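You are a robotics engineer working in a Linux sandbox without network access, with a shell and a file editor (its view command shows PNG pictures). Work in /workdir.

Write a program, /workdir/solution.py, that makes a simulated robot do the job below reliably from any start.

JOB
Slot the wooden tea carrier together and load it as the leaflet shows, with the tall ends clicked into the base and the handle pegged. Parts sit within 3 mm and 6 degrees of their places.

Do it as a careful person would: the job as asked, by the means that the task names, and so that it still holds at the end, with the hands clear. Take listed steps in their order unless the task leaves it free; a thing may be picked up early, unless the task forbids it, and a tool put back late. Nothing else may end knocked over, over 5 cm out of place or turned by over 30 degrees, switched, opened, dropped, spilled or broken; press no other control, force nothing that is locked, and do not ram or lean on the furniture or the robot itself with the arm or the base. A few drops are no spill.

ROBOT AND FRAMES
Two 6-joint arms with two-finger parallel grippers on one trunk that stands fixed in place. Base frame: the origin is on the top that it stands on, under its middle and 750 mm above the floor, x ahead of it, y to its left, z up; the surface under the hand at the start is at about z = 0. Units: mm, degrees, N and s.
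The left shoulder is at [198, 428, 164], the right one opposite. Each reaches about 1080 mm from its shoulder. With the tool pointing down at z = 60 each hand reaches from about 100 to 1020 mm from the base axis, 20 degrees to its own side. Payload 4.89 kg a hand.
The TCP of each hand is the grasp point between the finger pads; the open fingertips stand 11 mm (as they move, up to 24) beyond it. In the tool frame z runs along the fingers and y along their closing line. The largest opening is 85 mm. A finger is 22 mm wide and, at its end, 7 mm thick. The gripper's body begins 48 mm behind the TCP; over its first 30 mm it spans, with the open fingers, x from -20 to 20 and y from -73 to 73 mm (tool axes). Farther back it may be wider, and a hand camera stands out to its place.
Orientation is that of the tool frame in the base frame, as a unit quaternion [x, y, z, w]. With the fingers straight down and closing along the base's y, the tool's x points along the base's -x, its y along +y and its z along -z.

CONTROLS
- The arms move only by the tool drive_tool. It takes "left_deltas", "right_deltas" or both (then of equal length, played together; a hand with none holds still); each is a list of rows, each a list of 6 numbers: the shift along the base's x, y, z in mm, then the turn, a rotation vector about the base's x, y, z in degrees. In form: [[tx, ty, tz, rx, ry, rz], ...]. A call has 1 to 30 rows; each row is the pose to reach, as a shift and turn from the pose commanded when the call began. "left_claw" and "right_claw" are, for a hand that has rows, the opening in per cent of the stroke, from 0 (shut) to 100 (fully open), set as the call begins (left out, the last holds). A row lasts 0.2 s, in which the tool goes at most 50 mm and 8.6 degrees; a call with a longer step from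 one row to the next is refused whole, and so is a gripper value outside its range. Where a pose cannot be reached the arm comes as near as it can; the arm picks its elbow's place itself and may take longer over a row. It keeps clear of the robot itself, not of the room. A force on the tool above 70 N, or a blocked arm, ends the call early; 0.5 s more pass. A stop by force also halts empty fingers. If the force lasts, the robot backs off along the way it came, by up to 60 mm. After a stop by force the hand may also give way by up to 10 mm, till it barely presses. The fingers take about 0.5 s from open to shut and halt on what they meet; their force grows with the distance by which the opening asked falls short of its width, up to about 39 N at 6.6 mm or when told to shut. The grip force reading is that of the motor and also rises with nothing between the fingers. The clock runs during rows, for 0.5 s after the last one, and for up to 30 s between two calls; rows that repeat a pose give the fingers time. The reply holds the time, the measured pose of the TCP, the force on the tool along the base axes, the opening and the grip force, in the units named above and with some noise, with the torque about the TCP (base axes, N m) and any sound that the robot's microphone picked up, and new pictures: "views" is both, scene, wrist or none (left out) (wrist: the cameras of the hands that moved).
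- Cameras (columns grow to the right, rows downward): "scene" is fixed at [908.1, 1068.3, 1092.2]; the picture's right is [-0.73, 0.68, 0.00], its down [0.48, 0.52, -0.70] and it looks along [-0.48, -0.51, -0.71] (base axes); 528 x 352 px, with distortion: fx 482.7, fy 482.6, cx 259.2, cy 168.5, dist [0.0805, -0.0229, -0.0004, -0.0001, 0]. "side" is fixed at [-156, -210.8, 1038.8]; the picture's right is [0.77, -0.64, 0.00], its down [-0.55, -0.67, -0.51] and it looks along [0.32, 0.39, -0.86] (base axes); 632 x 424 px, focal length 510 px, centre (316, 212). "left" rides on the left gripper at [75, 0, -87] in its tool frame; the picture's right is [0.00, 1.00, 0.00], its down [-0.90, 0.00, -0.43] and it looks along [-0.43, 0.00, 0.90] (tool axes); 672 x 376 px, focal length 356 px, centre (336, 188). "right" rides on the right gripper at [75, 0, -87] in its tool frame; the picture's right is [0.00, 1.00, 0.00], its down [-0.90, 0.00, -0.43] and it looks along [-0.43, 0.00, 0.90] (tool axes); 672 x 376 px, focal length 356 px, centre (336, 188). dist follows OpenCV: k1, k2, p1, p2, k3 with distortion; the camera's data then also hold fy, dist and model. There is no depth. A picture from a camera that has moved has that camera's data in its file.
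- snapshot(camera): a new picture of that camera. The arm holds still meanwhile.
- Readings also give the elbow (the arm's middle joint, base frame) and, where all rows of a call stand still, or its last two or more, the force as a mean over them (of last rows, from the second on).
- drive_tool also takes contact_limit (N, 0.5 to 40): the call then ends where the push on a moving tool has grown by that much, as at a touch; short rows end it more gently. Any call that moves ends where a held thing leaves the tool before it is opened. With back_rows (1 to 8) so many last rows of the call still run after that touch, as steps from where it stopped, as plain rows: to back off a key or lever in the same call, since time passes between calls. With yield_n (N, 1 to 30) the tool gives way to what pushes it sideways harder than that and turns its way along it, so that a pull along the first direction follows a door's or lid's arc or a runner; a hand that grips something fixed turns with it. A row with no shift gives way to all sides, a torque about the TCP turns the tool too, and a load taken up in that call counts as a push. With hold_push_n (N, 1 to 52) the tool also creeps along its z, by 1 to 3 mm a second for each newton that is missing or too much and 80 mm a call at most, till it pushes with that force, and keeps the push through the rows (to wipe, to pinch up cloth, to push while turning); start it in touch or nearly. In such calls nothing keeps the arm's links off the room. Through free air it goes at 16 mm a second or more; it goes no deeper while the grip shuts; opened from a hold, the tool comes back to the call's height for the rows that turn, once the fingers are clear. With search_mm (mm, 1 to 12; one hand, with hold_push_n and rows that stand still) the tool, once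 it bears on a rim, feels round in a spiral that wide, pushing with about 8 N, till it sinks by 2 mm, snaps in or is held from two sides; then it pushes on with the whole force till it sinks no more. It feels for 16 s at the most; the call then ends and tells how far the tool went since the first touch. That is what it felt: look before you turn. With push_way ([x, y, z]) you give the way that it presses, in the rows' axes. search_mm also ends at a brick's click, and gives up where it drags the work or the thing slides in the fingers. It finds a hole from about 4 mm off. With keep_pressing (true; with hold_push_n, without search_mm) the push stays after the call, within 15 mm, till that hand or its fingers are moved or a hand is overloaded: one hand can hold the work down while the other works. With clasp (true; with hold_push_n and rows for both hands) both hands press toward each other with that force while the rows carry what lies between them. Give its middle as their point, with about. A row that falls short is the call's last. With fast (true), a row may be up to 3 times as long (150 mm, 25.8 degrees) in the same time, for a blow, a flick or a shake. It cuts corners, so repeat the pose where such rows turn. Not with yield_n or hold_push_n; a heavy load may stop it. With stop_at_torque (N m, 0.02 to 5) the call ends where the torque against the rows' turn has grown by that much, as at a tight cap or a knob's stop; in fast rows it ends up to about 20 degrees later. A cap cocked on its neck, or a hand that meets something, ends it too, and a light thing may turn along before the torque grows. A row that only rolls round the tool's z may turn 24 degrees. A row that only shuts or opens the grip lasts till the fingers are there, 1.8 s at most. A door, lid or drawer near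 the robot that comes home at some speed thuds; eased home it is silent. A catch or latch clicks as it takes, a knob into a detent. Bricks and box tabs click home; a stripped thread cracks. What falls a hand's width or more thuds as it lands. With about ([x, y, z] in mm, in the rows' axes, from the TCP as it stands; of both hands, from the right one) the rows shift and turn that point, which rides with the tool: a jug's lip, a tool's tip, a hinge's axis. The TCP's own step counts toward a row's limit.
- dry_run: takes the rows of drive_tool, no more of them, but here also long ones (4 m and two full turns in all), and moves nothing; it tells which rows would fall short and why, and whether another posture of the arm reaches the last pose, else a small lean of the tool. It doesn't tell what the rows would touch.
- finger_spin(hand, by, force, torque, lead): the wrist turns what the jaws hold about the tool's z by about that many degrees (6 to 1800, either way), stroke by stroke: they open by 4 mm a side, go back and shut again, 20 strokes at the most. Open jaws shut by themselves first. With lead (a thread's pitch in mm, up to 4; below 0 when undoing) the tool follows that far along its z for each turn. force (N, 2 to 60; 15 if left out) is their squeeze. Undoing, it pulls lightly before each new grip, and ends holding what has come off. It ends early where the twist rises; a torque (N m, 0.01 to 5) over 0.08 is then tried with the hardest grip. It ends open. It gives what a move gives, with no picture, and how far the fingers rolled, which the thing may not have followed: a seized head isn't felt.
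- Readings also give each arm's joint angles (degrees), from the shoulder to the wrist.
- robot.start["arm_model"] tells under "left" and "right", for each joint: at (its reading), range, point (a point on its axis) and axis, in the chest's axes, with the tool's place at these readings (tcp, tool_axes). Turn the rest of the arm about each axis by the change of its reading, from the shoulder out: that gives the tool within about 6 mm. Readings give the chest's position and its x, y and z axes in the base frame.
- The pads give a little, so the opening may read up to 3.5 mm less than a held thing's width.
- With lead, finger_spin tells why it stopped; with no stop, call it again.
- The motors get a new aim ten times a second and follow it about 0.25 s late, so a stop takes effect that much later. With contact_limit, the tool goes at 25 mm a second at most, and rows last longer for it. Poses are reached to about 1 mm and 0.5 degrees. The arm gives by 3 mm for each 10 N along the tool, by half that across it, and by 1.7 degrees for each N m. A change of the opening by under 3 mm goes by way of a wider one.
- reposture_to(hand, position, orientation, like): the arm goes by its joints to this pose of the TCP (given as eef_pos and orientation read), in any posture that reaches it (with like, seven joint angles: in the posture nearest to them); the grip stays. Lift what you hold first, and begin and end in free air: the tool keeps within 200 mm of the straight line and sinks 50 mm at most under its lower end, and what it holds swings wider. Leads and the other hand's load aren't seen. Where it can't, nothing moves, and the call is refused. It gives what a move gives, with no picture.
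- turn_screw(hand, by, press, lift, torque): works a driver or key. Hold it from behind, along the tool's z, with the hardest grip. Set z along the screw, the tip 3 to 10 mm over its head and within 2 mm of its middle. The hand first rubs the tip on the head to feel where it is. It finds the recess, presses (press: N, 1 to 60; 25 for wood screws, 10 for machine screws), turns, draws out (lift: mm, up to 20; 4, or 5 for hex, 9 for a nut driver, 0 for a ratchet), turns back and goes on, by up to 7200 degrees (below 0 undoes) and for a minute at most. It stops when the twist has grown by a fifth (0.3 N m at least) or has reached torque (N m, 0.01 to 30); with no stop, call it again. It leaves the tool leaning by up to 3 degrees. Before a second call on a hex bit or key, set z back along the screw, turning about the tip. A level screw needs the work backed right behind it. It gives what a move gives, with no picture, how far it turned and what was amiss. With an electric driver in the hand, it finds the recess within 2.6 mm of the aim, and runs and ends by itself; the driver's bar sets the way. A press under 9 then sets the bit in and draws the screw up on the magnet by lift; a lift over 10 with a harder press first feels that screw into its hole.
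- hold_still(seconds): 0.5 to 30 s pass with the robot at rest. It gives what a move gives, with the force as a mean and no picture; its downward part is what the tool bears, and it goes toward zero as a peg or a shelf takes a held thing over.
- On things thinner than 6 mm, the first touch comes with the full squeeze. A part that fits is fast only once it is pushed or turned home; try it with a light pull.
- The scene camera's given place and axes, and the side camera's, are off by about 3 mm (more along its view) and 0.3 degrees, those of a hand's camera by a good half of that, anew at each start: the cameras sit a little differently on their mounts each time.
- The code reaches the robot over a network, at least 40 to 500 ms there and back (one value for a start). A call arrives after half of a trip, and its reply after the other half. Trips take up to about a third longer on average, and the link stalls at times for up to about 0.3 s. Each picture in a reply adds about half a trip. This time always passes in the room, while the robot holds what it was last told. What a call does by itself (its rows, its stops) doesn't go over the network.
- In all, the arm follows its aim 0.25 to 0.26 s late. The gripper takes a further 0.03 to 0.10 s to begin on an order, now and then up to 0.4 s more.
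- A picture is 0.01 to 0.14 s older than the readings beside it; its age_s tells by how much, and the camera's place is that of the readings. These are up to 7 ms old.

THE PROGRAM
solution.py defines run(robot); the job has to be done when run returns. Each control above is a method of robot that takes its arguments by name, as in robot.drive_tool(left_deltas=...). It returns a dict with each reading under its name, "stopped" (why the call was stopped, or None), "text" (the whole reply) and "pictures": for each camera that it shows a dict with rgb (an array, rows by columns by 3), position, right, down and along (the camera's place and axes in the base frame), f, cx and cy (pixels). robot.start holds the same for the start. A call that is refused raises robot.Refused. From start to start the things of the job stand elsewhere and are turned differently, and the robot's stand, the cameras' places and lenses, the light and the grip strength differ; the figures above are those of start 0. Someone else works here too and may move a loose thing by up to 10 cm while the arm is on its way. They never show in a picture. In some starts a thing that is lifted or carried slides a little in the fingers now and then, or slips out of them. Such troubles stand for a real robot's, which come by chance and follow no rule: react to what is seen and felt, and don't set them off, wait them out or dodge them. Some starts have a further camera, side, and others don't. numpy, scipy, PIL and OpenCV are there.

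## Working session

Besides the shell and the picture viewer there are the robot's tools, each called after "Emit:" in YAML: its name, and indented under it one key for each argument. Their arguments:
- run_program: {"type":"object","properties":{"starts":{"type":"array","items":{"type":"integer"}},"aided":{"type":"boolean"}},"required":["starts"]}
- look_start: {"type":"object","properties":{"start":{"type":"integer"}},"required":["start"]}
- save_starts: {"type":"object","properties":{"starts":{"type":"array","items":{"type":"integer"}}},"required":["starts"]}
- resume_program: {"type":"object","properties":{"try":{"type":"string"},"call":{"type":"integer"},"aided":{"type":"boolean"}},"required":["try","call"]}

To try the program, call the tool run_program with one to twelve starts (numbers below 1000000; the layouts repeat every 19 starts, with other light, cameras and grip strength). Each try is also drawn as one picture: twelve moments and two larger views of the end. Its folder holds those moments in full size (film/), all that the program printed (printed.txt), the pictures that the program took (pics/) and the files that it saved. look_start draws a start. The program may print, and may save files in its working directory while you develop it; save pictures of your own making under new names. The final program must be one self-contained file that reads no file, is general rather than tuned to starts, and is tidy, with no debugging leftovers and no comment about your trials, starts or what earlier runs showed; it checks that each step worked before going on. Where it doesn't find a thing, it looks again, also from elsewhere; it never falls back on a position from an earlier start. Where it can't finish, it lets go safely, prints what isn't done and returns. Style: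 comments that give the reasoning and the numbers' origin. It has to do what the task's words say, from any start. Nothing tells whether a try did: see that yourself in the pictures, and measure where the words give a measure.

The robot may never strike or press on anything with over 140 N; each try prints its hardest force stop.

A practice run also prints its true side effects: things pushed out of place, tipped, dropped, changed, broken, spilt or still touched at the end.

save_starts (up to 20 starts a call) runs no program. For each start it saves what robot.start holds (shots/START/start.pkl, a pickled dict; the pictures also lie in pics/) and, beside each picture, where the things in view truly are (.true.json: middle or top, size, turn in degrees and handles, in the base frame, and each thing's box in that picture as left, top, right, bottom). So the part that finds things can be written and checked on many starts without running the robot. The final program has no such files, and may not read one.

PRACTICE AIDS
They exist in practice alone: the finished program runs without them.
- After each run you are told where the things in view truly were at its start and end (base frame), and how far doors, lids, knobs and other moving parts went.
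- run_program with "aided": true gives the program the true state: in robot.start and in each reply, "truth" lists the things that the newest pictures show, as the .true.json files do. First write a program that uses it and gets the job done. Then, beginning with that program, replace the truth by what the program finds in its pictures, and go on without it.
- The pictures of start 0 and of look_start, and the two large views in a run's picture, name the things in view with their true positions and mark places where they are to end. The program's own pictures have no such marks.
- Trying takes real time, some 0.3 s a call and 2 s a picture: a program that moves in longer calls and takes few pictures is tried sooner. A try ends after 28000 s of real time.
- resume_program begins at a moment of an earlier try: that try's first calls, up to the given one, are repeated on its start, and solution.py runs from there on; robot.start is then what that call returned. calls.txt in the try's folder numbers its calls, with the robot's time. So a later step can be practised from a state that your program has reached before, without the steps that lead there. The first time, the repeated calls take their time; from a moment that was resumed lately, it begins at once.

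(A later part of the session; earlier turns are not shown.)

```bash
cd /workdir && cat src/h_job.py | sed -n 1,340p
```

```text
# ---------------------------------------------------------------------------------------------
# The job
# ---------------------------------------------------------------------------------------------

CELL_X, CELL_Y = 76.0, 37.0  # the middles of the cells between the boards
BAR_LEVEL = GROOVE_FLOOR + WINDOW - 8  # the windows' sill
CARRIER_TOP = GROOVE_FLOOR + 134
FACES = 149 + END_GROOVE + 4, 149 - END_GROOVE + 4  # how far from home the bar meets the tall ends
ORDER = [TALL_END] * 2 + [CROSS] * 2 + [CENTRE] + [RAIL] * 2 + [BAR] + [PEG] * 2 + [CUP] * 4 + [POT, CREAMER, LID]
PUSH = {TALL_END: 16, CROSS: 8, CENTRE: 10, RAIL: 10, LID: 3}  # the catch takes at 9 N
FAIR = 150     # the cost of a plan above which other ways are tried first
PATIENCE = 10  # troubles in a row before the work is given up


def places_for(shape, carrier):
    """The places of a kind of part, as the leaflet shows them. Each way starts where the part
    is still some 10 mm clear of everything, for it to be measured there."""
    base = carrier[0]

    def host(kind):
        return next(thing for thing in carrier if thing.shape is kind)

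    def from_above(on, at, *heights, **options):
        return Place(on, at, [moved(at, height * Z) for height in heights], **options)

    def past_bar(on, at, height, last=6):
        """A 55 mm thing would graze the bar, so it keeps 4 mm further out till it is below."""
        _, y, foot = (inv(base.pose) @ on.pose @ at)[:3, 3]
        out = 4 * np.sign(y) * on.pose[:3, :3].T @ base.pose[:3, 1]
        under = BAR_LEVEL - 4 - foot - height
        return Place(on, at, [moved(at, shift) for shift in (
            out + (CARRIER_TOP + 10 - foot) * Z, out + under * Z, (under - 3) * Z, last * Z)])

    far = 1 if base.pose[0, 1] > 0 else -1  # the side of the carrier away from the robot
    if shape in (TALL_END, CROSS):
        groove = END_GROOVE if shape is TALL_END else CROSS_GROOVE
        return [from_above(base, pose(x, 0, GROOVE_FLOOR, 90), 24, 15) for x in (-groove, groove)]
    if shape is CENTRE:  # it has 2 mm of room at either end between the tall ends
        return [from_above(base, pose(0, 0, BASE_TOP), CARRIER_TOP + 12 - BASE_TOP, 46)]
    if shape is RAIL:
        return [from_above(base, pose(0, y, BASE_TOP), 56, 46) for y in (-RAIL_NOTCH, RAIL_NOTCH)]
    if shape is BAR:  # from either end, 1 mm above the sills
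        at = pose(0, 0, BAR_LEVEL)
        return [Place(base, at, [moved(at, (FACES[0] + 15) * end * X + Z)], drop=1) for end in (-1, 1)]
    if shape is PEG:  # once half its shaft is in, it drops home by itself
        return [from_above(host(BAR), pose(x, 0, 14 - PEG_SHAFT), 46, cost=cost, drop=drop)
                for x in (-PEG_HOLE, PEG_HOLE) for cost, drop in ((0, 0), (15, 11))]
    if shape is CUP:
        return [past_bar(base, pose(x, y, BASE_TOP), 68) for x in (-CELL_X, CELL_X) for y in (-CELL_Y, CELL_Y)]
    if shape is POT:
        return [past_bar(base, pose(0, far * CELL_Y, BASE_TOP), 58)]
    if shape is CREAMER:  # the spout points outward
        return [past_bar(base, pose(0, -far * CELL_Y, BASE_TOP, -90 * far), 42)]
    return [past_bar(host(POT), pose(z=58 - 6.5), 10, 11)]  # the lid's plug sinks 6.5 mm into the pot


class Hands:
    """The single moves: taking a thing up, fitting it into its place, and letting it go."""

    def __init__(self, rig, eyes):
        self.rig, self.eyes = rig, eyes
        self.watchers = []  # the arms whose cameras are on the joint that is being made

    def arrive(self, arm, runs_of, group):
        """Takes the hand to the start of its runs, and finds the things that they lead to."""
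        def start():
            return runs_of()[0].poses[0]

        self.rig.travel(arm, start(), runs_of())
        if group and (not self.eyes.locate(arm, group) or norm(delta(arm.tool, start())) > 15):
            self.rig.travel(arm, start(), runs_of())

    def grasp(self, plan, runs_of):
        """Shuts the fingers on a thing, after a last look from just short of it. Returns the
        thing's pose in the tool frame."""
        rig, arm, thing = self.rig, plan.arm, plan.thing
        rig.open(arm, plan.grip.come)
        self.arrive(arm, runs_of, thing.group)
        rig.line(arm, moved(plan.entry, max(arm.tool[2, 3] - plan.entry[2, 3], 0) * Z), plan.entry)
        views = [self.eyes.look(arm)]
        if not self.eyes.confirm(thing.group, views, 3) and not thing.fallen:  # that may lie half hidden
            raise Missing(thing.group)
        if len(thing.group) > 1:  # it has some play in its rack or its place
            fit(views, [Body([thing], [1, 1, 0, 0, 0, 1] if thing.shape.round else [0.3, 0.3, 0, 1, 0, 0.2])],
                rig.things)
        return self.shut_on(plan)

    def shut_on(self, plan):
        """Goes by feel from the entry to the grasp and shuts the fingers; backs off if that fails."""
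        rig, arm, thing, grip = self.rig, plan.arm, plan.thing, plan.grip
        rig.settle(arm, plan.entry, within=0.8)
        entry, grasp = arm.aim, plan.grasp
        try:
            if rig.feel(arm, grasp @ inv(plan.entry) @ entry, 5) and norm(delta(arm.tool, grasp)[:3]) > 2:
                raise Trouble(f"the fingers met something on their way to the {thing.name}")
            rig.drive(arm, [arm.aim], 0)
            if abs(arm.gap - grip.width) > (4 if thing.shape.round else 2.5):
                raise Trouble(f"the fingers shut to {arm.gap:.0f} mm on the {thing.name}, not to {grip.width:.0f}")
        except Trouble:
            rig.open(arm, grip.come)
            rig.feel(arm, entry, 8, 8)
            raise
        # The pads centre the thing and square it to themselves; the rest stays as it was seen.
        return twist(untwist(inv(arm.tool) @ grasp) * (1, 0, 1, 0, 1, 0)) @ inv(grip.tool)

    def take(self, plan):
        rig, arm, thing = self.rig, plan.arm, plan.thing
        grip = self.grasp(plan, lambda: plan.taking(rig.touching(thing)))
        entry = plan.entry @ inv(plan.grasp) @ arm.aim
        arm.hold(thing, grip)
        thing.leave()
        rig.line(arm, entry, speed=15)
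        rig.line(arm, lifted(arm.aim, arm.gap, arm.load))

    def hand_over(self, give, take):
        """One hand holds a thing out; the other looks at it and takes it."""
        rig, giver, taker, thing = self.rig, give.arm, take.arm, give.thing
        thing.fallen = True
        self.arrive(giver, give.putting, [])
        rig.open(taker, take.grip.come)
        views = self.watch(give) + self.watch(give, from_above=True)
        self.measure(give, [self.eyes.look(giver)] + views)
        for back in (SLANT, 0):
            # Its own camera alone tells the taker where the thing is by its own readings.
            fit(views, [Body([thing], [2] * 6, thing.pose @ pose(*thing.shape.middle))], rig.things)
            giver.grip = inv(giver.tool) @ thing.pose
            run = Run([take.entry @ pose(z=-back), take.grasp], take.grip.come)
            if rig.room_for(taker, [run], giver.bare_balls(giver.q, give.grip.come)[0]) < -4:
                raise NoWay(f"the {thing.name} is not held so that the {taker.name} hand can take it")
            if back:
                rig.travel(taker, run.poses[0], alone=True)
                views.append(self.eyes.look(taker))
        rig.line(taker, take.entry)
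        taker.hold(thing, self.shut_on(take))
        giver.held = None
        rig.open(giver, give.grip.come)
        rig.line(giver, giver.aim @ pose(z=-SLANT), speed=15)

    def watch(self, plan, from_above=False):
        """A list with the other hand's picture of the held part and its joint. The holding hand's
        own camera lies in the plane in which a part can slide between the pads, and sees little
        of that."""
        arm, thing = plan.arm, plan.thing
        points = np.vstack([apply(thing.pose, thing.shape.box), apply(plan.goal, thing.shape.middle)])
        if thing.shape is PEG:  # only its shaft shows from the side
            points = apply(thing.pose, beads((0, 0, 12), (0, 0, -20), 8))
        if thing.shape is BAR:  # from its leading half to the tall end ahead
            ahead = (plan.goal[:3, 3] - plan.way()[0][:3, 3]) @ thing.pose[:3, 0]
            points = apply(thing.pose, [(x * np.sign(ahead), y, z) for x in (30, 230)
                                        for y in (-40, 40) for z in (-60, 20)])
        across = np.degrees(np.arctan2(arm.tool[1, 1], arm.tool[0, 1]))
        downs, headings = ((80, 70, 60, 45), (90, 270)) if from_above else ((35, 45, 55), (0, 180))
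        views = self.eyes.view_of([self.rig.other(arm)], points, (280, 340, 400, 470), downs,
                                  across + np.array(headings), [thing], plan.putting())
        self.watchers = [arm] + [view.arm for view in views]
        return views

    def pictures(self):
        return [self.eyes.look(arm) for arm in self.watchers]

    def measure(self, plan, views, pushed=0):
        """Fits the held part and what it goes into together, to views of both; the first is the
        holding hand's. What the cameras and the arms' readings are off by then drops out. The
        carrier may have been pushed lengthwise by so many mm."""
        things, arm, held, host = self.rig.things, plan.arm, plan.thing, plan.place.host
        mounts = mounts_for(views, arm)
        play = 1.5 if held.shape in CROCKERY else 0.15  # a round wall rocks between flat pads
        swing = 3 if len(views) > 1 or held.shape in BOARDS else 0.5
        slide = 3 if len(views) > 1 or held.shape is not PEG else 0.2  # dark between the pads
        part = Body([held], [slide, play, slide, play, swing, 0.15], arm.tool)
        bodies = [] if host is GROUND else [levelled([thing for thing in host.group if thing is not held])]
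        if pushed:
            scan(views[1:] or views, bodies[0], things, [pushed, 4, 0, 0, 0, 2])
        if bodies:
            fit(views, bodies, things, mounts, (3, 2))
        if slide > 1:
            find_in_hand(views, part, things)
        fit(views, [*bodies, part], things, mounts, (3, 2, 1, 0.5))
        if host.shape in (BAR, POT):  # these lie loose in the carrier
            fit(views, [Body([host], [3, 1 if host.shape is BAR else 3, 0.3, 0.1, 0.1, 0.3])], things)
        arm.grip = inv(arm.tool) @ held.pose

    def clicked(self, plan):
        """Whether the held part is a tall end whose catch has taken."""
        host = plan.place.host
        return (plan.thing.shape is TALL_END and host.shape is BASE
                and self.rig.clicks > sum(thing.shape is TALL_END for thing in host.group))

    def lower(self, plan):
        """Lowers the held part into its place by feel. Returns whether it got home."""
        rig, arm, shape = self.rig, plan.arm, plan.thing.shape
        way, foot = plan.tools()[:-1], arm.grip[:3, 3]
        joint = shape in PUSH and plan.place.host is not GROUND

        def short():
            return plan.thing.pose[2, 3] - plan.goal[2, 3]

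        if shape in (CENTRE, *CROCKERY) and len(way) > 1:
            rig.settle(arm, way[0], foot, 0.8)
        if any(rig.feel(arm, tool, 2.5) for tool in way[1:]):  # a harder touch turns it in the pads
            return False
        rig.settle(arm, way[-1], foot, 0.5)
        touched = rig.feel(arm, moved(arm.aim, -(short() + 8) * Z), 5 if joint else 2.5, 2)
        if not joint:
            return touched and short() < 8  # whatever else it could stand on is much higher
        search = {"search_mm": 3} if short() > 2.5 else {}
        rig.drive(arm, [arm.aim] * (2 if search else 5), hold_push_n=PUSH[shape], push_way=[0, 0, -1], **search)
        if shape is TALL_END and plan.place.host.shape is BASE:
            return self.clicked(plan)
        if short() < 6:  # it may have slid in the pads instead of going in
            self.measure(plan, self.pictures())
        return short() < 3 and tilt_of(inv(plan.goal) @ plan.thing.pose) < (4 if shape is LID else 1.5)

    def slide(self, plan):
        """Slides the bar through both windows in stages. A miss would push the light carrier
        along almost unfelt, so each stage is looked at, from the side and from above."""
        rig, arm, misses = self.rig, plan.arm, 0
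        for _ in range(14):
            start, home = plan.tools()
            home = moved(home, plan.place.drop * Z)
            way = unit(home[:3, 3] - start[:3, 3])
            short = (home[:3, 3] - arm.tool[:3, 3]) @ way
            if short < 3 or misses > 3:
                if abs(short) < 3:
                    rig.settle(arm, home)
                return misses <= 3
            tip = apply(arm.grip, (149 * np.sign(plan.thing.pose[:3, 0] @ way), 0, 7))
            face = next((face for face in FACES if -9 < short - face < 6), None)
            if face:  # it has not gone in
                misses, stop = misses + 1, face + 12
            else:
                rig.settle(arm, moved(home, -short * way), tip)
                stops = FACES[0] - 15, 150, FACES[1] + 12, FACES[1] - 15
                stop = next((stop for stop in stops if stop < short - 8), 0)
            rig.feel(arm, moved(arm.aim, (short - stop) * way), 3, 1.5 if stop + 15 in FACES else 6)
            views = self.watch(plan, from_above=True) + self.watch(plan)
            self.measure(plan, [self.eyes.look(arm)] + views, pushed=16)
        return False

    def peg(self, plan):
        """Tries for the hole in hops, first along the pads, where the peg may have slid. Rubbing
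        about for it would drag the bar along."""
        rig, arm = self.rig, plan.arm
        start, home = plan.tools()
        along, height = unit(np.cross(home[:3, 1], Z)), start[2, 3] - home[2, 3]
        for a, b in ((0, 0), (3, 0), (-3, 0), (0, 2.2), (0, -2.2), (6, 0), (-6, 0)):
            above = moved(home, a * along + b * np.cross(Z, along) + height * Z)
            if not rig.feel(arm, above, 3):
                rig.settle(arm, above, arm.grip[:3, 3], 0.6)
                # 8 N let the tip's chamfer find the hole; the rest of the way is free.
                rig.feel(arm, moved(arm.aim, (PEG_SHAFT - 12 - height) * Z), 8, 2)
            short = arm.tool[2, 3] - home[2, 3]
            if short < PEG_SHAFT - 9:
                if not plan.place.drop:
                    rig.feel(arm, moved(arm.aim, -(short + 4) * Z), 4, 2)
                return True
            height = short + 4
            rig.line(arm, moved(arm.aim, 4 * Z))
        return False

    def back_out(self, plan):
        """Takes the held part back along its way, by feel."""
        *way, home = plan.tools()
        for tool in way[::-1]:
            if norm(tool[:3, 3] - home[:3, 3]) > norm(plan.arm.tool[:3, 3] - home[:3, 3]) + 1:
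                self.rig.feel(plan.arm, tool, 6, 8)

    def put(self, plan):
        """Takes the held part to the start of its way, measures it there and fits it, a few times
        if need be."""
        rig, arm, thing, host = self.rig, plan.arm, plan.thing, plan.place.host
        fitting = self.lower
        if host.group[0].shape is BASE:
            fitting = {BAR: self.slide, PEG: self.peg}.get(thing.shape, fitting)
        self.arrive(arm, plan.putting, [] if host is GROUND else host.group)
        # It may have slid down in the pads by some 20 mm, so the end of its descent is felt.
        start = plan.tools()[0]
        rig.line(arm, moved(start, np.clip(arm.tool[2, 3] - start[2, 3], 0, 18) * Z), speed=30)
        for _ in range(3):
            if rig.feel(arm, plan.tools()[0], 3, 6) and not self.clicked(plan):
                rig.feel(arm, moved(arm.aim, 10 * Z), 3)
            if self.clicked(plan):
                break
            views = self.watch(plan, from_above=True) if fitting == self.slide else []
            views += self.watch(plan)
            self.measure(plan, [self.eyes.look(arm)] + views)
            if rig.room_for(arm, plan.putting()) < rig.least_slack(arm):
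                raise NoWay(f"there is no room to put the {thing.name} in as it is held")
            if fitting(plan):
                break
            self.back_out(plan)
        else:
            raise Trouble(f"the {thing.name} does not go into its place")
        thing.pose, thing.fallen = plan.goal, tilt_of(plan.goal) > 1
        if host is not GROUND:
            thing.join(host)
        self.let_go(plan)

    def let_go(self, plan):
        rig, arm = self.rig, plan.arm
        arm.held = None
        rig.open(arm, plan.grip.go)
        rig.line(arm, moved(arm.aim, 30 * Z), speed=10)
        rig.line(arm, lifted(arm.aim, arm.gap))

    def draw(self, plan, load):
        """Grasps a thing where it stands, and slides it to its goal along with the rest of the load."""
        rig, arm = self.rig, plan.arm
        hold = self.grasp(plan, plan.putting)
        start, target = arm.tool, plan.goal @ inv(hold)
        target[2, 3] = start[2, 3]
        if not rig.feel(arm, target @ inv(start) @ arm.aim, 12, 3):  # the carrier slides at under 6 N
            rig.settle(arm, target, hold[:3, 3])
        change = arm.tool @ inv(start)
        for thing in load:
            thing.pose = change @ thing.pose
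        levelled(plan.thing.group)
        self.let_go(plan)

    def centre(self, plan):
        """Slides a piece of crockery to the middle of its place. It shifts as the pads shut on it,
        so it is watched meanwhile."""
        rig, arm, thing = self.rig, plan.arm, plan.thing
        arm.hold(thing, self.grasp(plan, plan.putting))
        try:
            self.watch(plan)
            for _ in range(3):
                self.measure(plan, self.pictures())
                off = inv(thing.pose) @ plan.goal
                turn = yaw_of(off) if thing.shape is CREAMER else 0
                if norm(off[:2, 3]) < 0.7 and abs(turn) < 1.5:
                    break
                target = moved(thing.pose @ pose(yaw=turn), (plan.goal - thing.pose)[:3, 3] * (1, 1, 0))
                rig.feel(arm, target @ inv(thing.pose) @ arm.aim, 6, 2)
        finally:
            self.let_go(plan)

    def press(self, plan):
```

```bash
cd /workdir && cat src/h_job.py | sed -n 341,680p
```

```text
        """Presses a tall end back into its catch, with shut fingers on its top."""
        rig, arm = self.rig, plan.arm
        rig.drive(arm, [arm.aim], 0)
        self.arrive(arm, plan.putting, plan.thing.group)
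        rig.line(arm, moved(plan.grasp, 8 * Z))
        if rig.feel(arm, moved(arm.aim, -14 * Z), 4, 2):
            rig.drive(arm, [arm.aim] * 5, hold_push_n=12, push_way=[0, 0, -1])
        rig.line(arm, lifted(arm.aim, 0))

    def peg_top(self, plan):
        """How far the top of a peg is above its proper height, as the shut fingers feel it."""
        rig, arm = self.rig, plan.arm
        tips = apply(arm.aim, [(x, 0, fingertip(0)) for x in (-9, 9)])
        lowest = tips[tips[:, 2] < tips[:, 2].min() + 2].mean(0)
        tool = moved(arm.aim, apply(plan.goal, (0, 0, 50)) - lowest)
        rig.drive(arm, [arm.aim], 0)
        rig.line(arm, moved(tool, (arm.aim[2, 3] - tool[2, 3]) * Z))
        rig.feel(arm, moved(tool, -8 * Z), 3, 2)
        height = arm.tool[2, 3] - tool[2, 3]
        rig.line(arm, lifted(arm.aim, 0))
        return height

    def rise(self):
        """After a trouble, takes both hands straight up into free air, by feel."""
        for arm in self.rig.arms:
            for _ in range(3):
                top = lifted(arm.tool, arm.gap, arm.load)
                if top[2, 3] < arm.tool[2, 3] + 8 or not self.rig.feel(arm, top, 8, 8):
                    break


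class Job:
    """Works through the leaflet, and finds a way on after each trouble."""

    def __init__(self, robot):
        self.rig = Rig(robot)
        self.eyes, self.planner = Eyes(self.rig), Planner(self.rig)
        self.hands = Hands(self.rig, self.eyes)
        self.plan, self.puts = None, 0  # the plan in hand, and the tries to put its thing down
        self.places = {}  # for each thing in the carrier, its place in the base's frame
        self.errors = {}  # for those that lie loose in it, how far off they were last seen
        self.mended = collections.Counter()  # how often each thing was pressed or set right
        self.lost = []    # what is Missing and has to be found again
        self.inspected = False

    @property
    def carrier(self):
        return next((thing.group for thing in self.rig.things if thing.shape is BASE), [])

    @property
    def holder(self):
        return next((arm for arm in self.rig.arms if arm.held), None)

    def fitted(self, *shapes):
        return [thing for thing in self.carrier if thing.shape in shapes]

    def loose(self, shape):
        return [thing for thing in self.rig.things if thing.shape is shape and thing not in self.carrier]

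    def to_do(self):
        """The parts that are not yet in the carrier, in the leaflet's order."""
        shapes = list(ORDER)
        for thing in self.carrier[1:]:
            shapes.remove(thing.shape)
        return shapes

    def to_mend(self):
        """The things in the carrier that need a hand again, the least tried first. Which tall
        end has let go cannot be heard. Half the tolerance is left for the error of seeing."""
        ends = self.fitted(TALL_END)
        things = ends if self.rig.clicks < len(ends) else []
        things += [thing for thing, error in self.errors.items() if error > 0.55]
        return sorted((thing for thing in things if self.mended[thing] < 3), key=self.mended.__getitem__)

    def free_places(self, shape):
        return [place for place in places_for(shape, self.carrier)
                if all(norm((place.pose - thing.pose)[:3, 3]) > 25 for thing in self.fitted(shape))]

    # --- the steps ---

    def step(self):
        if self.lost:
            self.eyes.find_again(self.lost[0].group, self.lost[0].region)
            self.lost.pop(0)
        elif self.holder:
            self.put_down()
        elif self.to_mend():
            self.mend(self.to_mend()[0])
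        elif self.to_do():
            self.take_next()
        else:
            self.inspect()

    def take_next(self):
        rig, shape = self.rig, self.to_do()[0]
        # The first tall end is a handle by which the carrier can be drawn to a better place.
        if len(self.carrier) == 2 and not self.roomy(0) and self.shift_carrier(lambda: self.roomy(12)):
            return
        things, places = self.loose(shape), self.free_places(shape)
        try:
            # Next to a column, the robot's own guard has the last word on how near a hand may go.
            for rig.robot_margin, bound in ((ROBOT_MARGIN, FAIR), (18, FAIR), (18, np.inf)):
                plan = next(filter(None, self.planner.ways_up(things, places, bound)), None)
                if plan:
                    self.plan, self.puts = plan, 0
                    self.hands.take(plan)
                    return
        finally:
            rig.robot_margin = ROBOT_MARGIN
        if not self.shift_carrier(lambda: self.planner.choose(things, self.free_places(shape))):
            raise NoWay(f"no hand can bring the {shape.name} to its place")

    def roomy(self, spare):
        """Whether the arms can work round the carrier where it stands. A shoulder sweeps 222 mm
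        wide at its height, and the bar needs a free way to one of the tall ends."""
        rig, (bar,) = self.rig, self.loose(BAR)
        corners = [(a * x, b * y, 0) for x, y in ((114, 28), (149, 9)) for a in (-1, 1) for b in (-1, 1)]
        corners = apply(self.carrier[0].pose, corners)[:, :2]
        if min(norm(corners - arm.hub[:2]).min() for arm in rig.arms) < 222 + spare:
            return False
        with rig.imagining(without=[thing for shape in BOARDS for thing in self.loose(shape)]):
            places = [place for place in self.free_places(BAR) if gaps_to(
                KEEP_OUT + rig.things, Thing(BAR, place.host.pose @ place.way[0]).balls[None])[0] > 6 + spare / 2]
            return places and any(self.planner.best_put(arm, bar, grip, places)[1] for arm in rig.arms
                                  for grip in grips_for(BAR) if grip.cost < 10 and grip.tool[0, 3] < -100)

    def shift_carrier(self, good):
        """Draws the carrier by a tall end to the nearest pose that is `good`, or else first takes
        a piece of crockery out of the way. Returns whether it could."""
        rig, planner, base = self.rig, self.planner, self.carrier[0]
        others = [thing for thing in rig.things if thing not in self.carrier]
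        crockery = [thing for thing in others if thing.shape in CROCKERY and not thing.fallen]
        fixed = KEEP_OUT + [thing for thing in others if thing not in crockery]
        body, start, options = Body(self.carrier), base.pose, []
        for end, far, heading, yaw in itertools.product(self.fitted(TALL_END), (15, 30, 50, 75, 100, 130, 160),
                                                        range(0, 360, 30), (0, -12, 12, -25, 25, -40, 40)):
            shift = pose(*far * pose(yaw=heading)[:2, 0], 0, yaw)
            way = sweep([end.pose, start @ shift @ self.places[end]], 20, 8) @ inv(self.places[end])
            balls = np.array([Thing(BASE, T).balls for T in way])

            def blocks(things, margin):
                gaps = gaps_to(things, balls)
                return gaps.min() < min(gaps[0], 10) - 0.5 or gaps[-1] < min(gaps[0], margin) - 0.5

            if not blocks(fixed, 12):
                in_way = [thing for thing in crockery if blocks([thing], 25)]
                options.append((far + 3 * abs(yaw) + 150 * len(in_way), end, shift, way, in_way))
        patience = 40  # each test of a pose may take a few seconds
        for _, end, shift, way, in_way in sorted(options, key=lambda option: option[0]):
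            with rig.imagining(without=in_way):
                body.place(way[-1])
                worth_it = good()
                body.place(start)
                plan = worth_it and planner.in_place(end, base, shift @ self.places[end], grips_for(TALL_END))
            patience -= len(self.carrier) > 2
            if plan and in_way:
                with rig.imagining(besides=[Thing(BASE, T) for T in way]):
                    spots = planner.spots(in_way[0])
                plan = spots and planner.choose(in_way[:1], spots)
            if plan:
                self.plan, self.puts = plan, 0
                if in_way:
                    self.hands.take(plan)
                else:
                    self.hands.draw(plan, self.carrier)
                    self.eyes.locate(plan.arm, self.carrier)
                    print("The carrier is drawn to where the arms have room.")
            if plan or not patience:
                return bool(plan)
        return False

    def put_down(self):
        """Takes the held thing where it was meant to go; if that has failed, the next best way."""
        arm, plans, thing = self.holder, [self.plan], self.holder.held
        if self.puts or self.plan.place is None:
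            due = self.to_do()[:1] == [thing.shape]
            ways = self.planner.ways_down(arm, self.plan.grip, self.free_places(thing.shape) if due else [], self.puts)
            plans = next(filter(None, ways), None)
        self.puts += 1
        if plans is None:
            raise Trouble(f"there is no room to put the {thing.name} down")
        self.plan = plans[0]
        if len(plans) > 1:
            try:
                self.hands.hand_over(*plans)
            finally:
                if self.holder is not arm:
                    self.plan, self.puts = plans[1], 0
            print(f"The {thing.name} is handed over.")
            return
        self.hands.put(self.plan)
        if thing in self.carrier:
            self.check(self.plan)
        elif thing.fallen:  # it will have toppled
            self.lost.append(Missing([thing]))

    def mend(self, thing):
        """Presses a tall end home again, or slides a loose thing to the middle of its place."""
        self.mended[thing] += 1
        grips = touches() if thing.shape is TALL_END else grips_for(thing.shape)
        self.plan = self.planner.in_place(thing, self.carrier[0], self.places[thing], grips)
        if self.plan and thing.shape is TALL_END:
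            self.hands.press(self.plan)
        elif self.plan and thing.shape is BAR:
            self.hands.draw(self.plan, [thing, *self.riders(thing)])
            self.review(thing, self.both_sides([thing]))
        elif self.plan:
            self.hands.centre(self.plan)
            self.review(thing, self.hands.pictures())

    # --- the checks ---

    def riders(self, thing):
        """What moves along with a thing in the carrier."""
        return self.fitted({BAR: PEG, POT: LID, LID: POT}.get(thing.shape))

    def check(self, plan):
        """Makes sure that the part just let go sits in its place. The boards were seen in their
        joints while they were held, and cannot leave them."""
        thing, host = plan.thing, plan.place.host
        self.places[thing] = self.places.get(host, HERE) @ plan.place.at @ plan.turn_out
        if thing.shape is PEG:
            height = self.hands.peg_top(plan)
            if abs(height) > 4:
                thing.leave()
                raise Missing([thing], f"the peg's top is felt {height:+.0f} mm off its height")
        elif thing.shape not in BOARDS:
            self.review(thing, self.hands.pictures())
        print(f"The {thing.name} is in its place.")

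    def error_of(self, thing, views):
        """How far a thing that lies loose in the carrier is off its place, as a share of the 3 mm
        and 6 degrees allowed; None if the views do not show it near there."""
        things, base = self.rig.things, self.carrier[0]
        fit(views, [levelled(self.carrier)], things, mounts_for(views, views[0].arm), (3, 2, 1, 0.5))
        goal, spout = base.pose @ self.places[thing], thing.shape is CREAMER
        body = Body([thing], [3, 3, 0.3, 0.1, 0.1, 5 if spout else 0.3], riders=self.riders(thing))
        body.place(goal)
        scan(views, body, things, [8, 2 if thing.shape is BAR else 8, 0, 0, 0, 20 * spout])
        fit(views, [body], things)
        off = inv(goal) @ thing.pose
        if support(views, [thing], things) > PRESENT:
            return max(norm(off[:3, 3]) / 3, abs(yaw_of(off)) / 6)
        body.place(goal)
        return None

    def review(self, thing, views):
        """Notes how well a loose thing sits. Bad news has to be borne out by a view of its own."""
        error = self.error_of(thing, views)
        for extra, downs in enumerate(((75, 85, 60), (50, 40, 60))):
            if error is None or error > 0.55 and not extra:
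                views = views + self.eyes.close_view([thing], downs)
                error = self.error_of(thing, views)
        self.errors[thing] = error
        if error is None:
            del self.errors[thing]
            thing.leave()
            raise Missing([thing], f"the {thing.name} is not seen in its place")

    def both_sides(self, things):
        across = yaw_of(self.carrier[0].pose) + 90
        return [view for turn in (0, 180) for view in self.eyes.close_view(things, (62, 72, 52), [across + turn])]

    def inspect(self):
        """Looks the loaded carrier over."""
        views = self.both_sides(self.carrier)
        if not self.eyes.confirm(self.carrier, views[:1]):
            raise Missing(self.carrier)
        for thing in self.fitted(BAR, CUP, CREAMER, LID):  # the lid hides the pot, and tells for it
            self.review(thing, views)
        self.inspected = True

    # --- the whole ---

    def learn_from(self, trouble):
        """What is missing has to be found, and a pose that gave trouble is shunned. A loose thing
        that the fingers have fumbled may have fallen over."""
        plan = self.plan
        if isinstance(trouble, Missing):
            self.lost.append(trouble)
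        elif plan and not self.lost and not self.holder:
            self.planner.shunned.append((plan.arm, plan.grasp))
            if not isinstance(trouble, NoWay) and len(plan.thing.group) == 1:
                plan.thing.fallen = True
                self.lost.append(Missing([plan.thing]))
        elif plan and not self.lost and plan.place:
            self.planner.shunned.append((plan.arm, plan.tools()[-1]))

    def work(self):
        self.eyes.survey()
        troubles, least_left, shaken = 0, len(ORDER), False
        while self.to_do() or self.to_mend() or not self.inspected:
            try:
                if shaken:
                    self.hands.rise()
                shaken = False
                self.step()
            except Trouble as trouble:
                print(f"Trouble: {trouble}.")
                troubles, shaken = troubles + 1, True
                if troubles > PATIENCE:
                    raise
                self.learn_from(trouble)
            if len(self.to_do()) < least_left:
                troubles, least_left = 0, len(self.to_do())

    def finish(self):
        """Puts down what is still held, takes the hands clear and tells what is not done."""
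        for _ in range(4):
            try:
                self.hands.rise()
                if self.holder:
                    self.puts = 4
                    self.put_down()
                break
            except Trouble as trouble:
                print(f"Trouble: {trouble}.")
        left = [f"{shape.name} not in its place" for shape in self.to_do()]
        left += [f"{thing.name} off its place" for thing, error in self.errors.items() if error > 1]
        if self.rig.clicks < len(self.fitted(TALL_END)):
            left.append("a tall end not clicked in")
        if not left and not self.inspected:
            left.append("the last look at the carrier")
        print("Not done: " + ", ".join(left) + "." if left else "The carrier is assembled and loaded.")


def run(robot):
    job = Job(robot)
    try:
        job.work()
    except Exception as trouble:  # whatever it was, the hands still have to let go safely
        print(f"Giving up: {trouble}.")
    job.finish()
```

```bash
cd /workdir && cat src/g_plan.py
```

```text
# ---------------------------------------------------------------------------------------------
# Choosing a hand and a grip for a move from the table to a place
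# ---------------------------------------------------------------------------------------------

LEAN_COSTS = {0: 0, 15: 6, 30: 14, 45: 24, 60: 36, 75: 50}
SLANT = 50.0  # how far a hand goes along its fingers where it cannot come straight down


class Grip:
    """The tool's pose in a thing's frame, the width between the pads there, and the openings
    to come and to go with. The cheaper grips are preferred.

    With `slant` the hand comes along its fingers; with `inside` one of them goes into the thing.
    A `rough` grip does for picking up, but not for fitting.
    """

    def __init__(self, cost, tool, width, come, go, slant=False, inside=False, rough=False):
        self.cost, self.tool, self.width, self.come, self.go = cost, tool, width, come, go
        self.slant, self.inside, self.rough = slant, inside, rough


def leans(most):
    """(cost, lean) up to the given one, either way."""
    return [(cost, side * lean) for lean, cost in LEAN_COSTS.items() if lean <= most
            for side in ((1, -1) if lean else (1,))]


def pinch(x, y, yaw, lean, floor, top, width):
    """The tool pose that has the pads' lowest corner at the height `floor`, and the part of
    the 22 mm pads that is below `top` centred on (x, y)."""
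    side, rise = np.sign(lean) or 1, (top - floor) / 2
    sine, cosine = np.sin(np.radians(abs(lean))), np.cos(np.radians(lean))
    # Where the pads' section at half that height begins and ends, from the corner toward the wrist.
    ends = (max(-rise * cosine / (sine + 1e-9), (rise * sine - 22) / cosine), rise * sine / cosine)
    tool = tool_at(0, 0, 0, 0, lean)
    corner = apply(tool, (11 * side, 0, fingertip(width)))
    return pose(x, y, 0, yaw) @ moved(tool, (side * np.mean(ends), 0, floor) - corner)


@functools.cache
def grips_for(shape):
    """The grips by which a part can be fitted."""
    def on_board(floor, places):
        return [Grip(cost + abs(x) / 4, pinch(x, 0, yaw, lean, floor, floor + 30, 8), 8, 24, 16)
                for x in places for yaw in (0, 180) for cost, lean in leans(30)]

    def on_wall(radius, top, width):
        """One finger inside. Its flat pad bridges the wall's curve, which adds 2.7 mm."""
        return [Grip(cost + extra, pinch(0, radius - width / 2, yaw, lean, top - depth, top, width),
                     width, 22, 13, inside=True)
                for extra, depth in ((0, 18), (3, 13)) for yaw in (0, 180) for cost, lean in leans(15)]

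    def across(extra, floor, top, width, x=0, yaw=0, room=18):
        return [Grip(extra + cost, pinch(x, 0, yaw, lean, floor, top, width), width, width + room, width + 9)
                for cost, lean in leans(60)]

    def by_tips(floor, top, width):
        """Keeps the hand as far as can be from what stands behind the thing."""
        return [Grip(20 + cost, pinch(-5 * np.sign(lean), 0, 0, lean, floor, top, width), width,
                     width + 18, width + 9, slant=True) for cost, lean in leans(75) if abs(lean) >= 45]

    if shape is TALL_END:  # the pads bear above and below the window
        return on_board(94, [0])
    if shape is CROSS:     # the tips stay 8 mm above the rack
        return on_board(21, [0, -37, 37])
    if shape in (CENTRE, RAIL):
        return on_board(18, [0, -12, 12] + ([-76, 76] if shape is RAIL else []))
    if shape is BAR:       # by the 31 mm that stay outside the tall end, or by the middle
        return [Grip(cost + extra, pinch(x, 0, yaw, lean, floor, 14, 18), 18, 34, 28)
                for extra, floor in ((0, -2), (10, 2))  # on its rack, or on the table
                for x in (-137, 0) for yaw in (0, 180) for cost, lean in leans(30)]
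    if shape is PEG:       # off the pads' middle, which else would rub on the tall end
        # A hand that takes a lying peg leans one way then, and the other way at the hole.
        lying = [Grip(40 + abs(lean - 45), inv(LYING) @ pinch(4, 0, yaw, side * lean, 1.5, 15, 15), 15, 30, 24)
                 for yaw, side in ((0, -1), (180, 1)) for lean in (45, 35, 55)]
        return across(0, 27, 50, 15, -3) + across(0, 27, 50, 15, 3) + by_tips(27, 50, 15) + lying
    if shape is CUP:       # fingers round a cup would meet the tall end or the bar
        return on_wall(27.5, 68, 5.9) + across(10, 47, 68, 55) + by_tips(47, 68, 55)
    if shape is POT:
        return on_wall(27, 58, 6.2) + across(10, 37, 58, 54) + by_tips(37, 58, 54)
    if shape is CREAMER:   # beside the spout; at an angle, and opened less, where it is tight
        return [grip for yaw in (0, 180) for turn in (0, -22, 22, -44, 44)
                for grip in across(abs(turn) / 3, 53, 74, 43, yaw=yaw + turn, room=18 - abs(turn) / 5.5)]
    return across(0, 12.5, 27, 15) + by_tips(12.5, 27, 15)


def hands_apart(shape, tool, gap):
    """(gap, grip, turn) for the proper grips that leave room for a hand that holds the thing
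    at `tool` and then draws back; the cheapest first."""
    def swept(tools, opening):
        balls = hand_balls(round(opening))[::2]
        return np.vstack([np.c_[apply(T, balls[:, :3]), balls[:, 3]] for T in tools])[None]

    first = swept([tool, tool @ pose(z=-SLANT)], gap)
    options = [(gaps_between(first, swept([turn @ grip.tool], grip.come))[0], grip, turn)
               for grip in grips_for(shape) for turn in same_looking(shape)[::3 if shape.round else 1]]
    return sorted((option for option in options if option[0] > ROBOT_MARGIN + 4),
                  key=lambda option: option[1].cost - min(option[0], 50))


@functools.cache
def rough_grips(shape):
    """Grips from all sides, for a thing that has fallen. A site is a frame whose y is the line on
    which the pads shut, with the width there and how far the tips may reach past that line."""
    half, height = shape.high[0] - 12, 52 if shape is TALL_END else shape.high[2]
    if shape.round:
        waists = {CUP: ((52, 55), (14, 47)), POT: ((44, 54), (14, 54)), CREAMER: ((60, 43), (16, 53)),
                  LID: ((19, 15), (6, 54)), PEG: ((37, 15), (10, 7.4))}[shape]
        sites = [(pose(z=z, yaw=yaw), width, (9, 4)) for z, width in waists
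                 for yaw in range(0, 180 if shape is CREAMER else 1, 30)]
    elif shape is BAR:
        sites = [(pose(x, 0, 7, roll=roll), width, (5,)) for x in (0, 70) for roll, width in ((0, 18), (90, 14))]
    else:  # one that lies flat offers only its edges, 8 mm high
        places = np.linspace(0, half, 4)
        sites = [(pose(x, 0, z), 8, (10,)) for x in places for z in (10, height - 10)]
        sites += [(pose(x, 0, height / 2, roll=90), height, (2.5,)) for x in places]
        sites += [(pose(z=113, yaw=90), 48, (2.5,))] if shape is TALL_END else []
    grips = []
    for site, width, bites in sites:
        for yaw, lean, bite in itertools.product((0, 180), range(0, 360, 30), bites):
            tool, come = site @ tool_at(0, 0, 0, yaw, lean) @ pose(z=bite - fingertip(width)), width + 18
            balls = hand_balls(round(come))
            if np.min(shape.distance(apply(tool, balls[:, :3])) - balls[:, 3]) > 2:
                # What stands firm is set upright if it is held from its top; else it is handed over.
                upright = shape in (BAR, *CROCKERY) and tool[2, 2] < -0.4
                room = 0 if upright else max((gap for gap, _, _ in hands_apart(shape, tool, come)), default=0)
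                onward = 0 if upright else 20 + 1.5 * max(55 - room, 0)
                cost = onward + 2 * (bites[0] - bite) + abs(site[0, 3]) / 10
                grips.append(Grip(cost, tool, width, come, come, rough=True))
    return grips


def touches():
    """Shut fingers on a tall end's top, as grips; some stand aside for a peg's head."""
    return [Grip(cost, pinch(0, y, yaw, lean, 134, 135, 0), 0, 0, 0) for yaw in (0, 90, 180, 270)
            for y, most in ((0, 30), (5, 0)) for cost, lean in leans(most)]


def same_looking(shape):
    """The turns after which a thing is as it was."""
    if shape is CREAMER:
        return [np.eye(4)]
    return [pose(yaw=yaw) for yaw in range(0, 360, 15 if shape.round else 180)]


class Place:
    """A part's pose on its host and the poses on its way there, in the host's frame. It may be
    let go `drop` mm above."""

    def __init__(self, host, at, way, cost=0, drop=0):
        self.host, self.at, self.way, self.cost, self.drop = host, at, way, cost, drop

    @property
    def pose(self):
        return self.host.pose @ self.at


def lifted(tool, gap, load=None):
    """The tool pose straight above from which hand and load pass over everything."""
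    points = apply(tool, hand_balls(round(gap))[:, :3])
    if load:
        points = np.vstack([points, apply(tool @ load[1], load[0].balls[:, :3])])
    return moved(tool, max(OVER_ALL + 5 - points[:, 2].min(), 5) * Z)


class Plan:
    """Who takes a thing how, and to which place. The turns are from same_looking."""

    def __init__(self, arm, thing, grip, turn_in=HERE, place=None, turn_out=HERE):
        self.arm, self.thing, self.grip = arm, thing, grip
        self.turn_in, self.place, self.turn_out = turn_in, place, turn_out

    @property
    def grasp(self):
        return self.thing.pose @ self.turn_in @ self.grip.tool

    @property
    def entry(self):
        """The tool's pose just short of the thing."""
        if self.grip.slant or self.thing.fallen:
            return self.grasp @ pose(z=-SLANT)
        tips = apply(self.grasp, hand_balls(round(self.grip.come))[:, :3])[:, 2].min()
        return moved(self.grasp, (self.thing.balls[:, 2].max() + 18 - tips) * Z)

    @property
    def goal(self):
        return self.place.pose @ self.turn_out

    @property
    def hold(self):
        """The thing's pose in the tool frame: as measured once it is held."""
        return self.arm.grip if self.arm.held else inv(self.grip.tool)

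    def way(self):
        """The thing's poses from the start of its way to the place."""
        return [self.place.host.pose @ T @ self.turn_out for T in (*self.place.way, self.place.at)]

    def tools(self):
        return [T @ inv(self.hold) for T in self.way()]

    def taking(self, under):
        """The runs down to the thing and up with it, off the things under it."""
        thing, grip, tool, entry = self.thing, self.grip, self.grasp, self.entry
        load = thing.shape, inv(grip.tool)
        return [Run([lifted(entry, grip.come), entry, tool], grip.come,
                    gripped=[thing] if grip.inside or not thing.fallen else [], margin=1.5),
                Run([tool, entry, lifted(entry, grip.width, load)], grip.width, load, [thing], under, margin=1)]

    def putting(self):
        """The runs into the place and away from it."""
        *way, end = self.tools()
        end, load = moved(end, self.place.drop * Z), (self.thing.shape, self.hold)
        return [Run([lifted(way[0], self.grip.width, load), *way, end], self.grip.width, load,
                    [self.thing], self.place.host.group, margin=1.5),
                Run([end, lifted(end, self.grip.go)], self.grip.go, gripped=[self.thing], margin=1.5)]


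class Planner:
    """Finds the cheapest plans, away from the tool poses at which an arm has had trouble."""

    def __init__(self, rig):
        self.rig, self.shunned = rig, []

    def cheapest(self, plans, runs_of, extras, bound):
        """(cost, plan) of the best of plans that share arm, thing and grip; (inf, None) if none
        is below the bound. Short joint moves are preferred, and room to spare."""
        def tightness(slack):
            return np.where(slack < rig.least_slack(arm), np.inf, 2.5 * np.maximum(8 - slack, 0))

        rig, arm, best = self.rig, plans[0].arm, (np.inf, None)
        post, runs = rig.post(rig.other(arm)), [runs_of(plan) for plan in plans]
        ends = [first.poses[-1] for first, _ in runs]
        angles = arm.solve(ends)
        costs = extras + 0.02 * norm(angles - arm.q) + 0.03 * np.maximum(np.abs(angles[:, 5]) - 120, 0)
        for tool in (tool for who, tool in self.shunned if who is arm):
            costs += [np.interp(norm(delta(tool, end)), (0, 25, 100, 150), (60, 20, 10, 0)) for end in ends]
        # The pose in which the two runs meet tells the least that each plan can cost.
        least, live = np.full(len(plans), np.inf), costs < bound
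        if live.any():
            slack = np.min([rig.slack(arm, angles[live], run, post) for run in runs[0]], 0)
            least[live] = costs[live] + tightness(slack)
        for k in np.argsort(least):
            if least[k] >= min(bound, best[0] - 3):
                break
            cost = costs[k] + tightness(rig.room_for(arm, runs[k], post))
            if cost < min(bound, best[0]) and any(True for _ in rig.rests_for(arm, runs[k])):
                best = cost, plans[k]
        return best

    def best_put(self, arm, thing, grip, places, bound=np.inf):
        plans = [Plan(arm, thing, grip, HERE, place, turn) for place in places
                 for turn in same_looking(thing.shape)]
        return self.cheapest(plans, Plan.putting, np.array([plan.place.cost for plan in plans]), bound)

    def choose(self, things, places, bound=np.inf):
        """The cheapest plan that takes one of the things to one of the places, or None. Without
        places, it is a plan that just picks the thing up, by a rough grip."""
        best, grips_of = None, rough_grips if places is None else grips_for
        under = {thing: self.rig.touching(thing) for thing in things}
        options = [(grip, thing) for thing in things for grip in grips_of(thing.shape)]
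        for grip, thing in sorted(options, key=lambda option: option[0].cost):
            plans = [Plan(None, thing, grip, turn) for turn in same_looking(thing.shape)]
            slants = np.array([180 - tilt_of(plan.grasp) for plan in plans])
            extras = grip.cost + np.where(slants < 80, thing.fallen * slants / 4, np.inf)
            for arm in self.rig.arms if extras.min() < bound else ():
                cost, plan = self.cheapest([Plan(arm, thing, grip, plan.turn_in) for plan in plans],
                                           lambda plan: plan.taking(under[thing]), extras, bound)
                more, put = self.best_put(arm, thing, grip, places, bound - cost) if plan and places else (0, plan)
                if put:
                    plan.place, plan.turn_out = put.place, put.turn_out
                    bound, best = cost + more, plan
        return best

    def meeting(self, giver, grip, places):
        """Plans for one hand to hold its thing out in free air, and for the other to take it from
        there to one of the places; or None."""
        rig, taker, thing, own = self.rig, self.rig.other(giver), giver.held, inv(giver.grip)
        poses = twist(np.c_[rig.random.uniform((230, -200, 270), (380, 200, 380), (6000, 3)),
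                            Rotation.random(6000, rig.random).as_rotvec(degrees=True)]) @ pose(*-thing.shape.middle)
        first = giver.solve(poses @ own)
        for _, proper, turn in hands_apart(thing.shape, own, grip.come)[:10]:
            take = self.best_put(taker, thing, proper, places)[1]
            if take is None:
                continue
            take.turn_in = turn
            second = taker.solve(poses @ turn @ proper.tool)
            # Both hands should point down as nearly as they can, with the wrists far from their ends.
            costs = (60 * np.maximum((poses @ own)[:, 2, 2], (poses @ turn @ proper.tool)[:, 2, 2])
                     + 0.1 * (np.abs(first[:, 5]) + np.abs(second[:, 5])) + 0.03 * norm(first - giver.q))
            for k in np.argsort(costs)[:min(40, np.isfinite(costs).sum())]:
                out, tool = poses[k] @ own, poses[k] @ turn @ proper.tool
                giving = Run([out @ pose(z=-SLANT), out], grip.come, margin=TRAVEL_MARGIN)
                taking = Run([tool @ pose(z=-2 * SLANT), tool], proper.come, margin=TRAVEL_MARGIN)
                if (rig.room_for(giver, [giving], taker.bare_balls(second[k], proper.come)[0]) > 2
                        and rig.room_for(taker, [taking], giver.bare_balls(first[k], grip.come)[0]) > 2
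                        and rig.slack(giver, first[k], partner=rig.post(taker))[0] > 10):
                    return Plan(giver, thing, grip, place=Place(GROUND, poses[k], [poses[k]])), take
        return None

    def in_place(self, thing, host, at, grips):
        """A plan to grasp a thing where it stands and take it to a pose on its host, or None."""
        place, least, best = Place(host, at, [inv(host.pose) @ thing.pose]), np.inf, None
        for grip, arm in itertools.product(sorted(grips, key=lambda grip: grip.cost), self.rig.arms):
            cost, plan = self.best_put(arm, thing, grip, [place], least - grip.cost)
            if plan:
                plan.turn_in = plan.turn_out
                least, best = cost + grip.cost, plan
        return best

    def slots(self, thing):
        """The free places for a board or the bar on its rack."""
        if thing.shape is BAR:
            return [Place(rack, pose(z=BAR_REST), [pose(z=BAR_REST + 20)])
                    for rack in self.rig.things if rack.shape is BAR_RACK]
        return [Place(rack, at, [moved(at, 26 * Z), moved(at, 18 * Z)])
                for kit in KITS for shape, at in kit.members[1:] if shape is thing.shape
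                for rack in self.rig.things if rack.shape is kit.shape
                if all(abs((inv(rack.pose) @ other.pose)[1, 3] - at[1, 3]) > 10 for other in rack.group[1:])]

    def spots(self, thing, posture=HERE, count=8):
        """Places on the open table, well within both arms' reach, where a thing can be set down."""
        shape, rig = thing.shape, self.rig
        others = [other for other in rig.things + KEEP_OUT if other is not thing]
        grid = np.array([(x, y, 0) for x in range(120, 581, 20) for y in range(-500, 601, 20)], float)
        near, far = np.sort([norm(grid[:, :2] - arm.hub[:2]) for arm in rig.arms], 0)
        reach = 0.2 * np.maximum(280 - near, 0) + 0.05 * np.maximum(far - 850, 0) + 0.01 * norm(grid - thing.middle)
        posture = moved(posture, -np.r_[apply(posture, shape.middle)[:2], apply(posture, shape.corners)[:, 2].min()])
        some = shape.balls[::1 + len(shape.balls) // 24]
        places, drop = [], 4 if shape is BAR or tilt_of(posture) > 1 else 0  # the fingers may reach lower
        for yaw in [0] if len(same_looking(shape)) > 2 and tilt_of(posture) < 1 else range(0, 360, 45):
            centres = grid[:, None] + apply(pose(yaw=yaw) @ posture, some[:, :3])
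            room = gaps_to(others, np.insert(centres, 3, some[:, 3], 2), 80)
            costs = np.where(room < 12, np.inf, 0.3 * np.maximum(70 - room, 0) + reach)
            for _ in range(count):
                k = costs.argmin()
                if np.isfinite(costs[k]):
                    at = pose(*grid[k], yaw) @ posture
                    places.append(Place(GROUND, at, [moved(at, 20 * Z)], costs[k], drop))
                    costs[norm(grid - grid[k]) < 110] = np.inf
        return places

    def relay(self, thing, places, bound):
        """A plan to a spot on the table from which another grip or hand can take a thing on."""
        spots, start = self.spots(thing), thing.pose
        for _ in range(4):
            plan = self.choose([thing], spots, bound) if spots else None
            if plan is None:
                return None
            thing.pose = plan.goal
            onward = self.choose([thing], places, bound)
            thing.pose = start
            if onward:
                return plan
            spots.remove(plan.place)
        return None

    def ways_up(self, things, places, bound):
        """Yields plans, or None, to take one of the things toward one of the places: the simplest
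        first, and what has fallen before the rest, since it may be in the way."""
        for thing in (thing for thing in things if thing.fallen):
            yield self.choose([thing], places, bound)
            yield self.choose([thing], None, bound)
        standing = [thing for thing in things if not thing.fallen]
        yield self.choose(standing, places, bound)
        yield from (self.relay(thing, places, bound) for thing in standing if thing.shape not in BOARDS)

    def ways_down(self, arm, grip, places, tries):
        """Yields lists of plans, or None, for the held thing: to one of the places, else back on
        its rack or on the table to be taken anew, else to the other hand. At last it is just laid
        down with the fingers pointing at the table."""
        def put(places):
            plan = self.best_put(arm, thing, grip, places)[1] if places else None
            return plan and [plan]

        thing = arm.held
        if tries < 2 and not grip.rough:
            yield put(places)
        if abs(grip.tool[2, 1]) < 0.5:  # else one finger would be under it
            yield put(self.slots(thing))
            yield put([] if thing.shape in BOARDS else self.spots(thing))
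        if tries < 4 and places:
            yield self.meeting(arm, grip, places)
        yield put(self.spots(thing, FINGERS_DOWN @ arm.grip))
```

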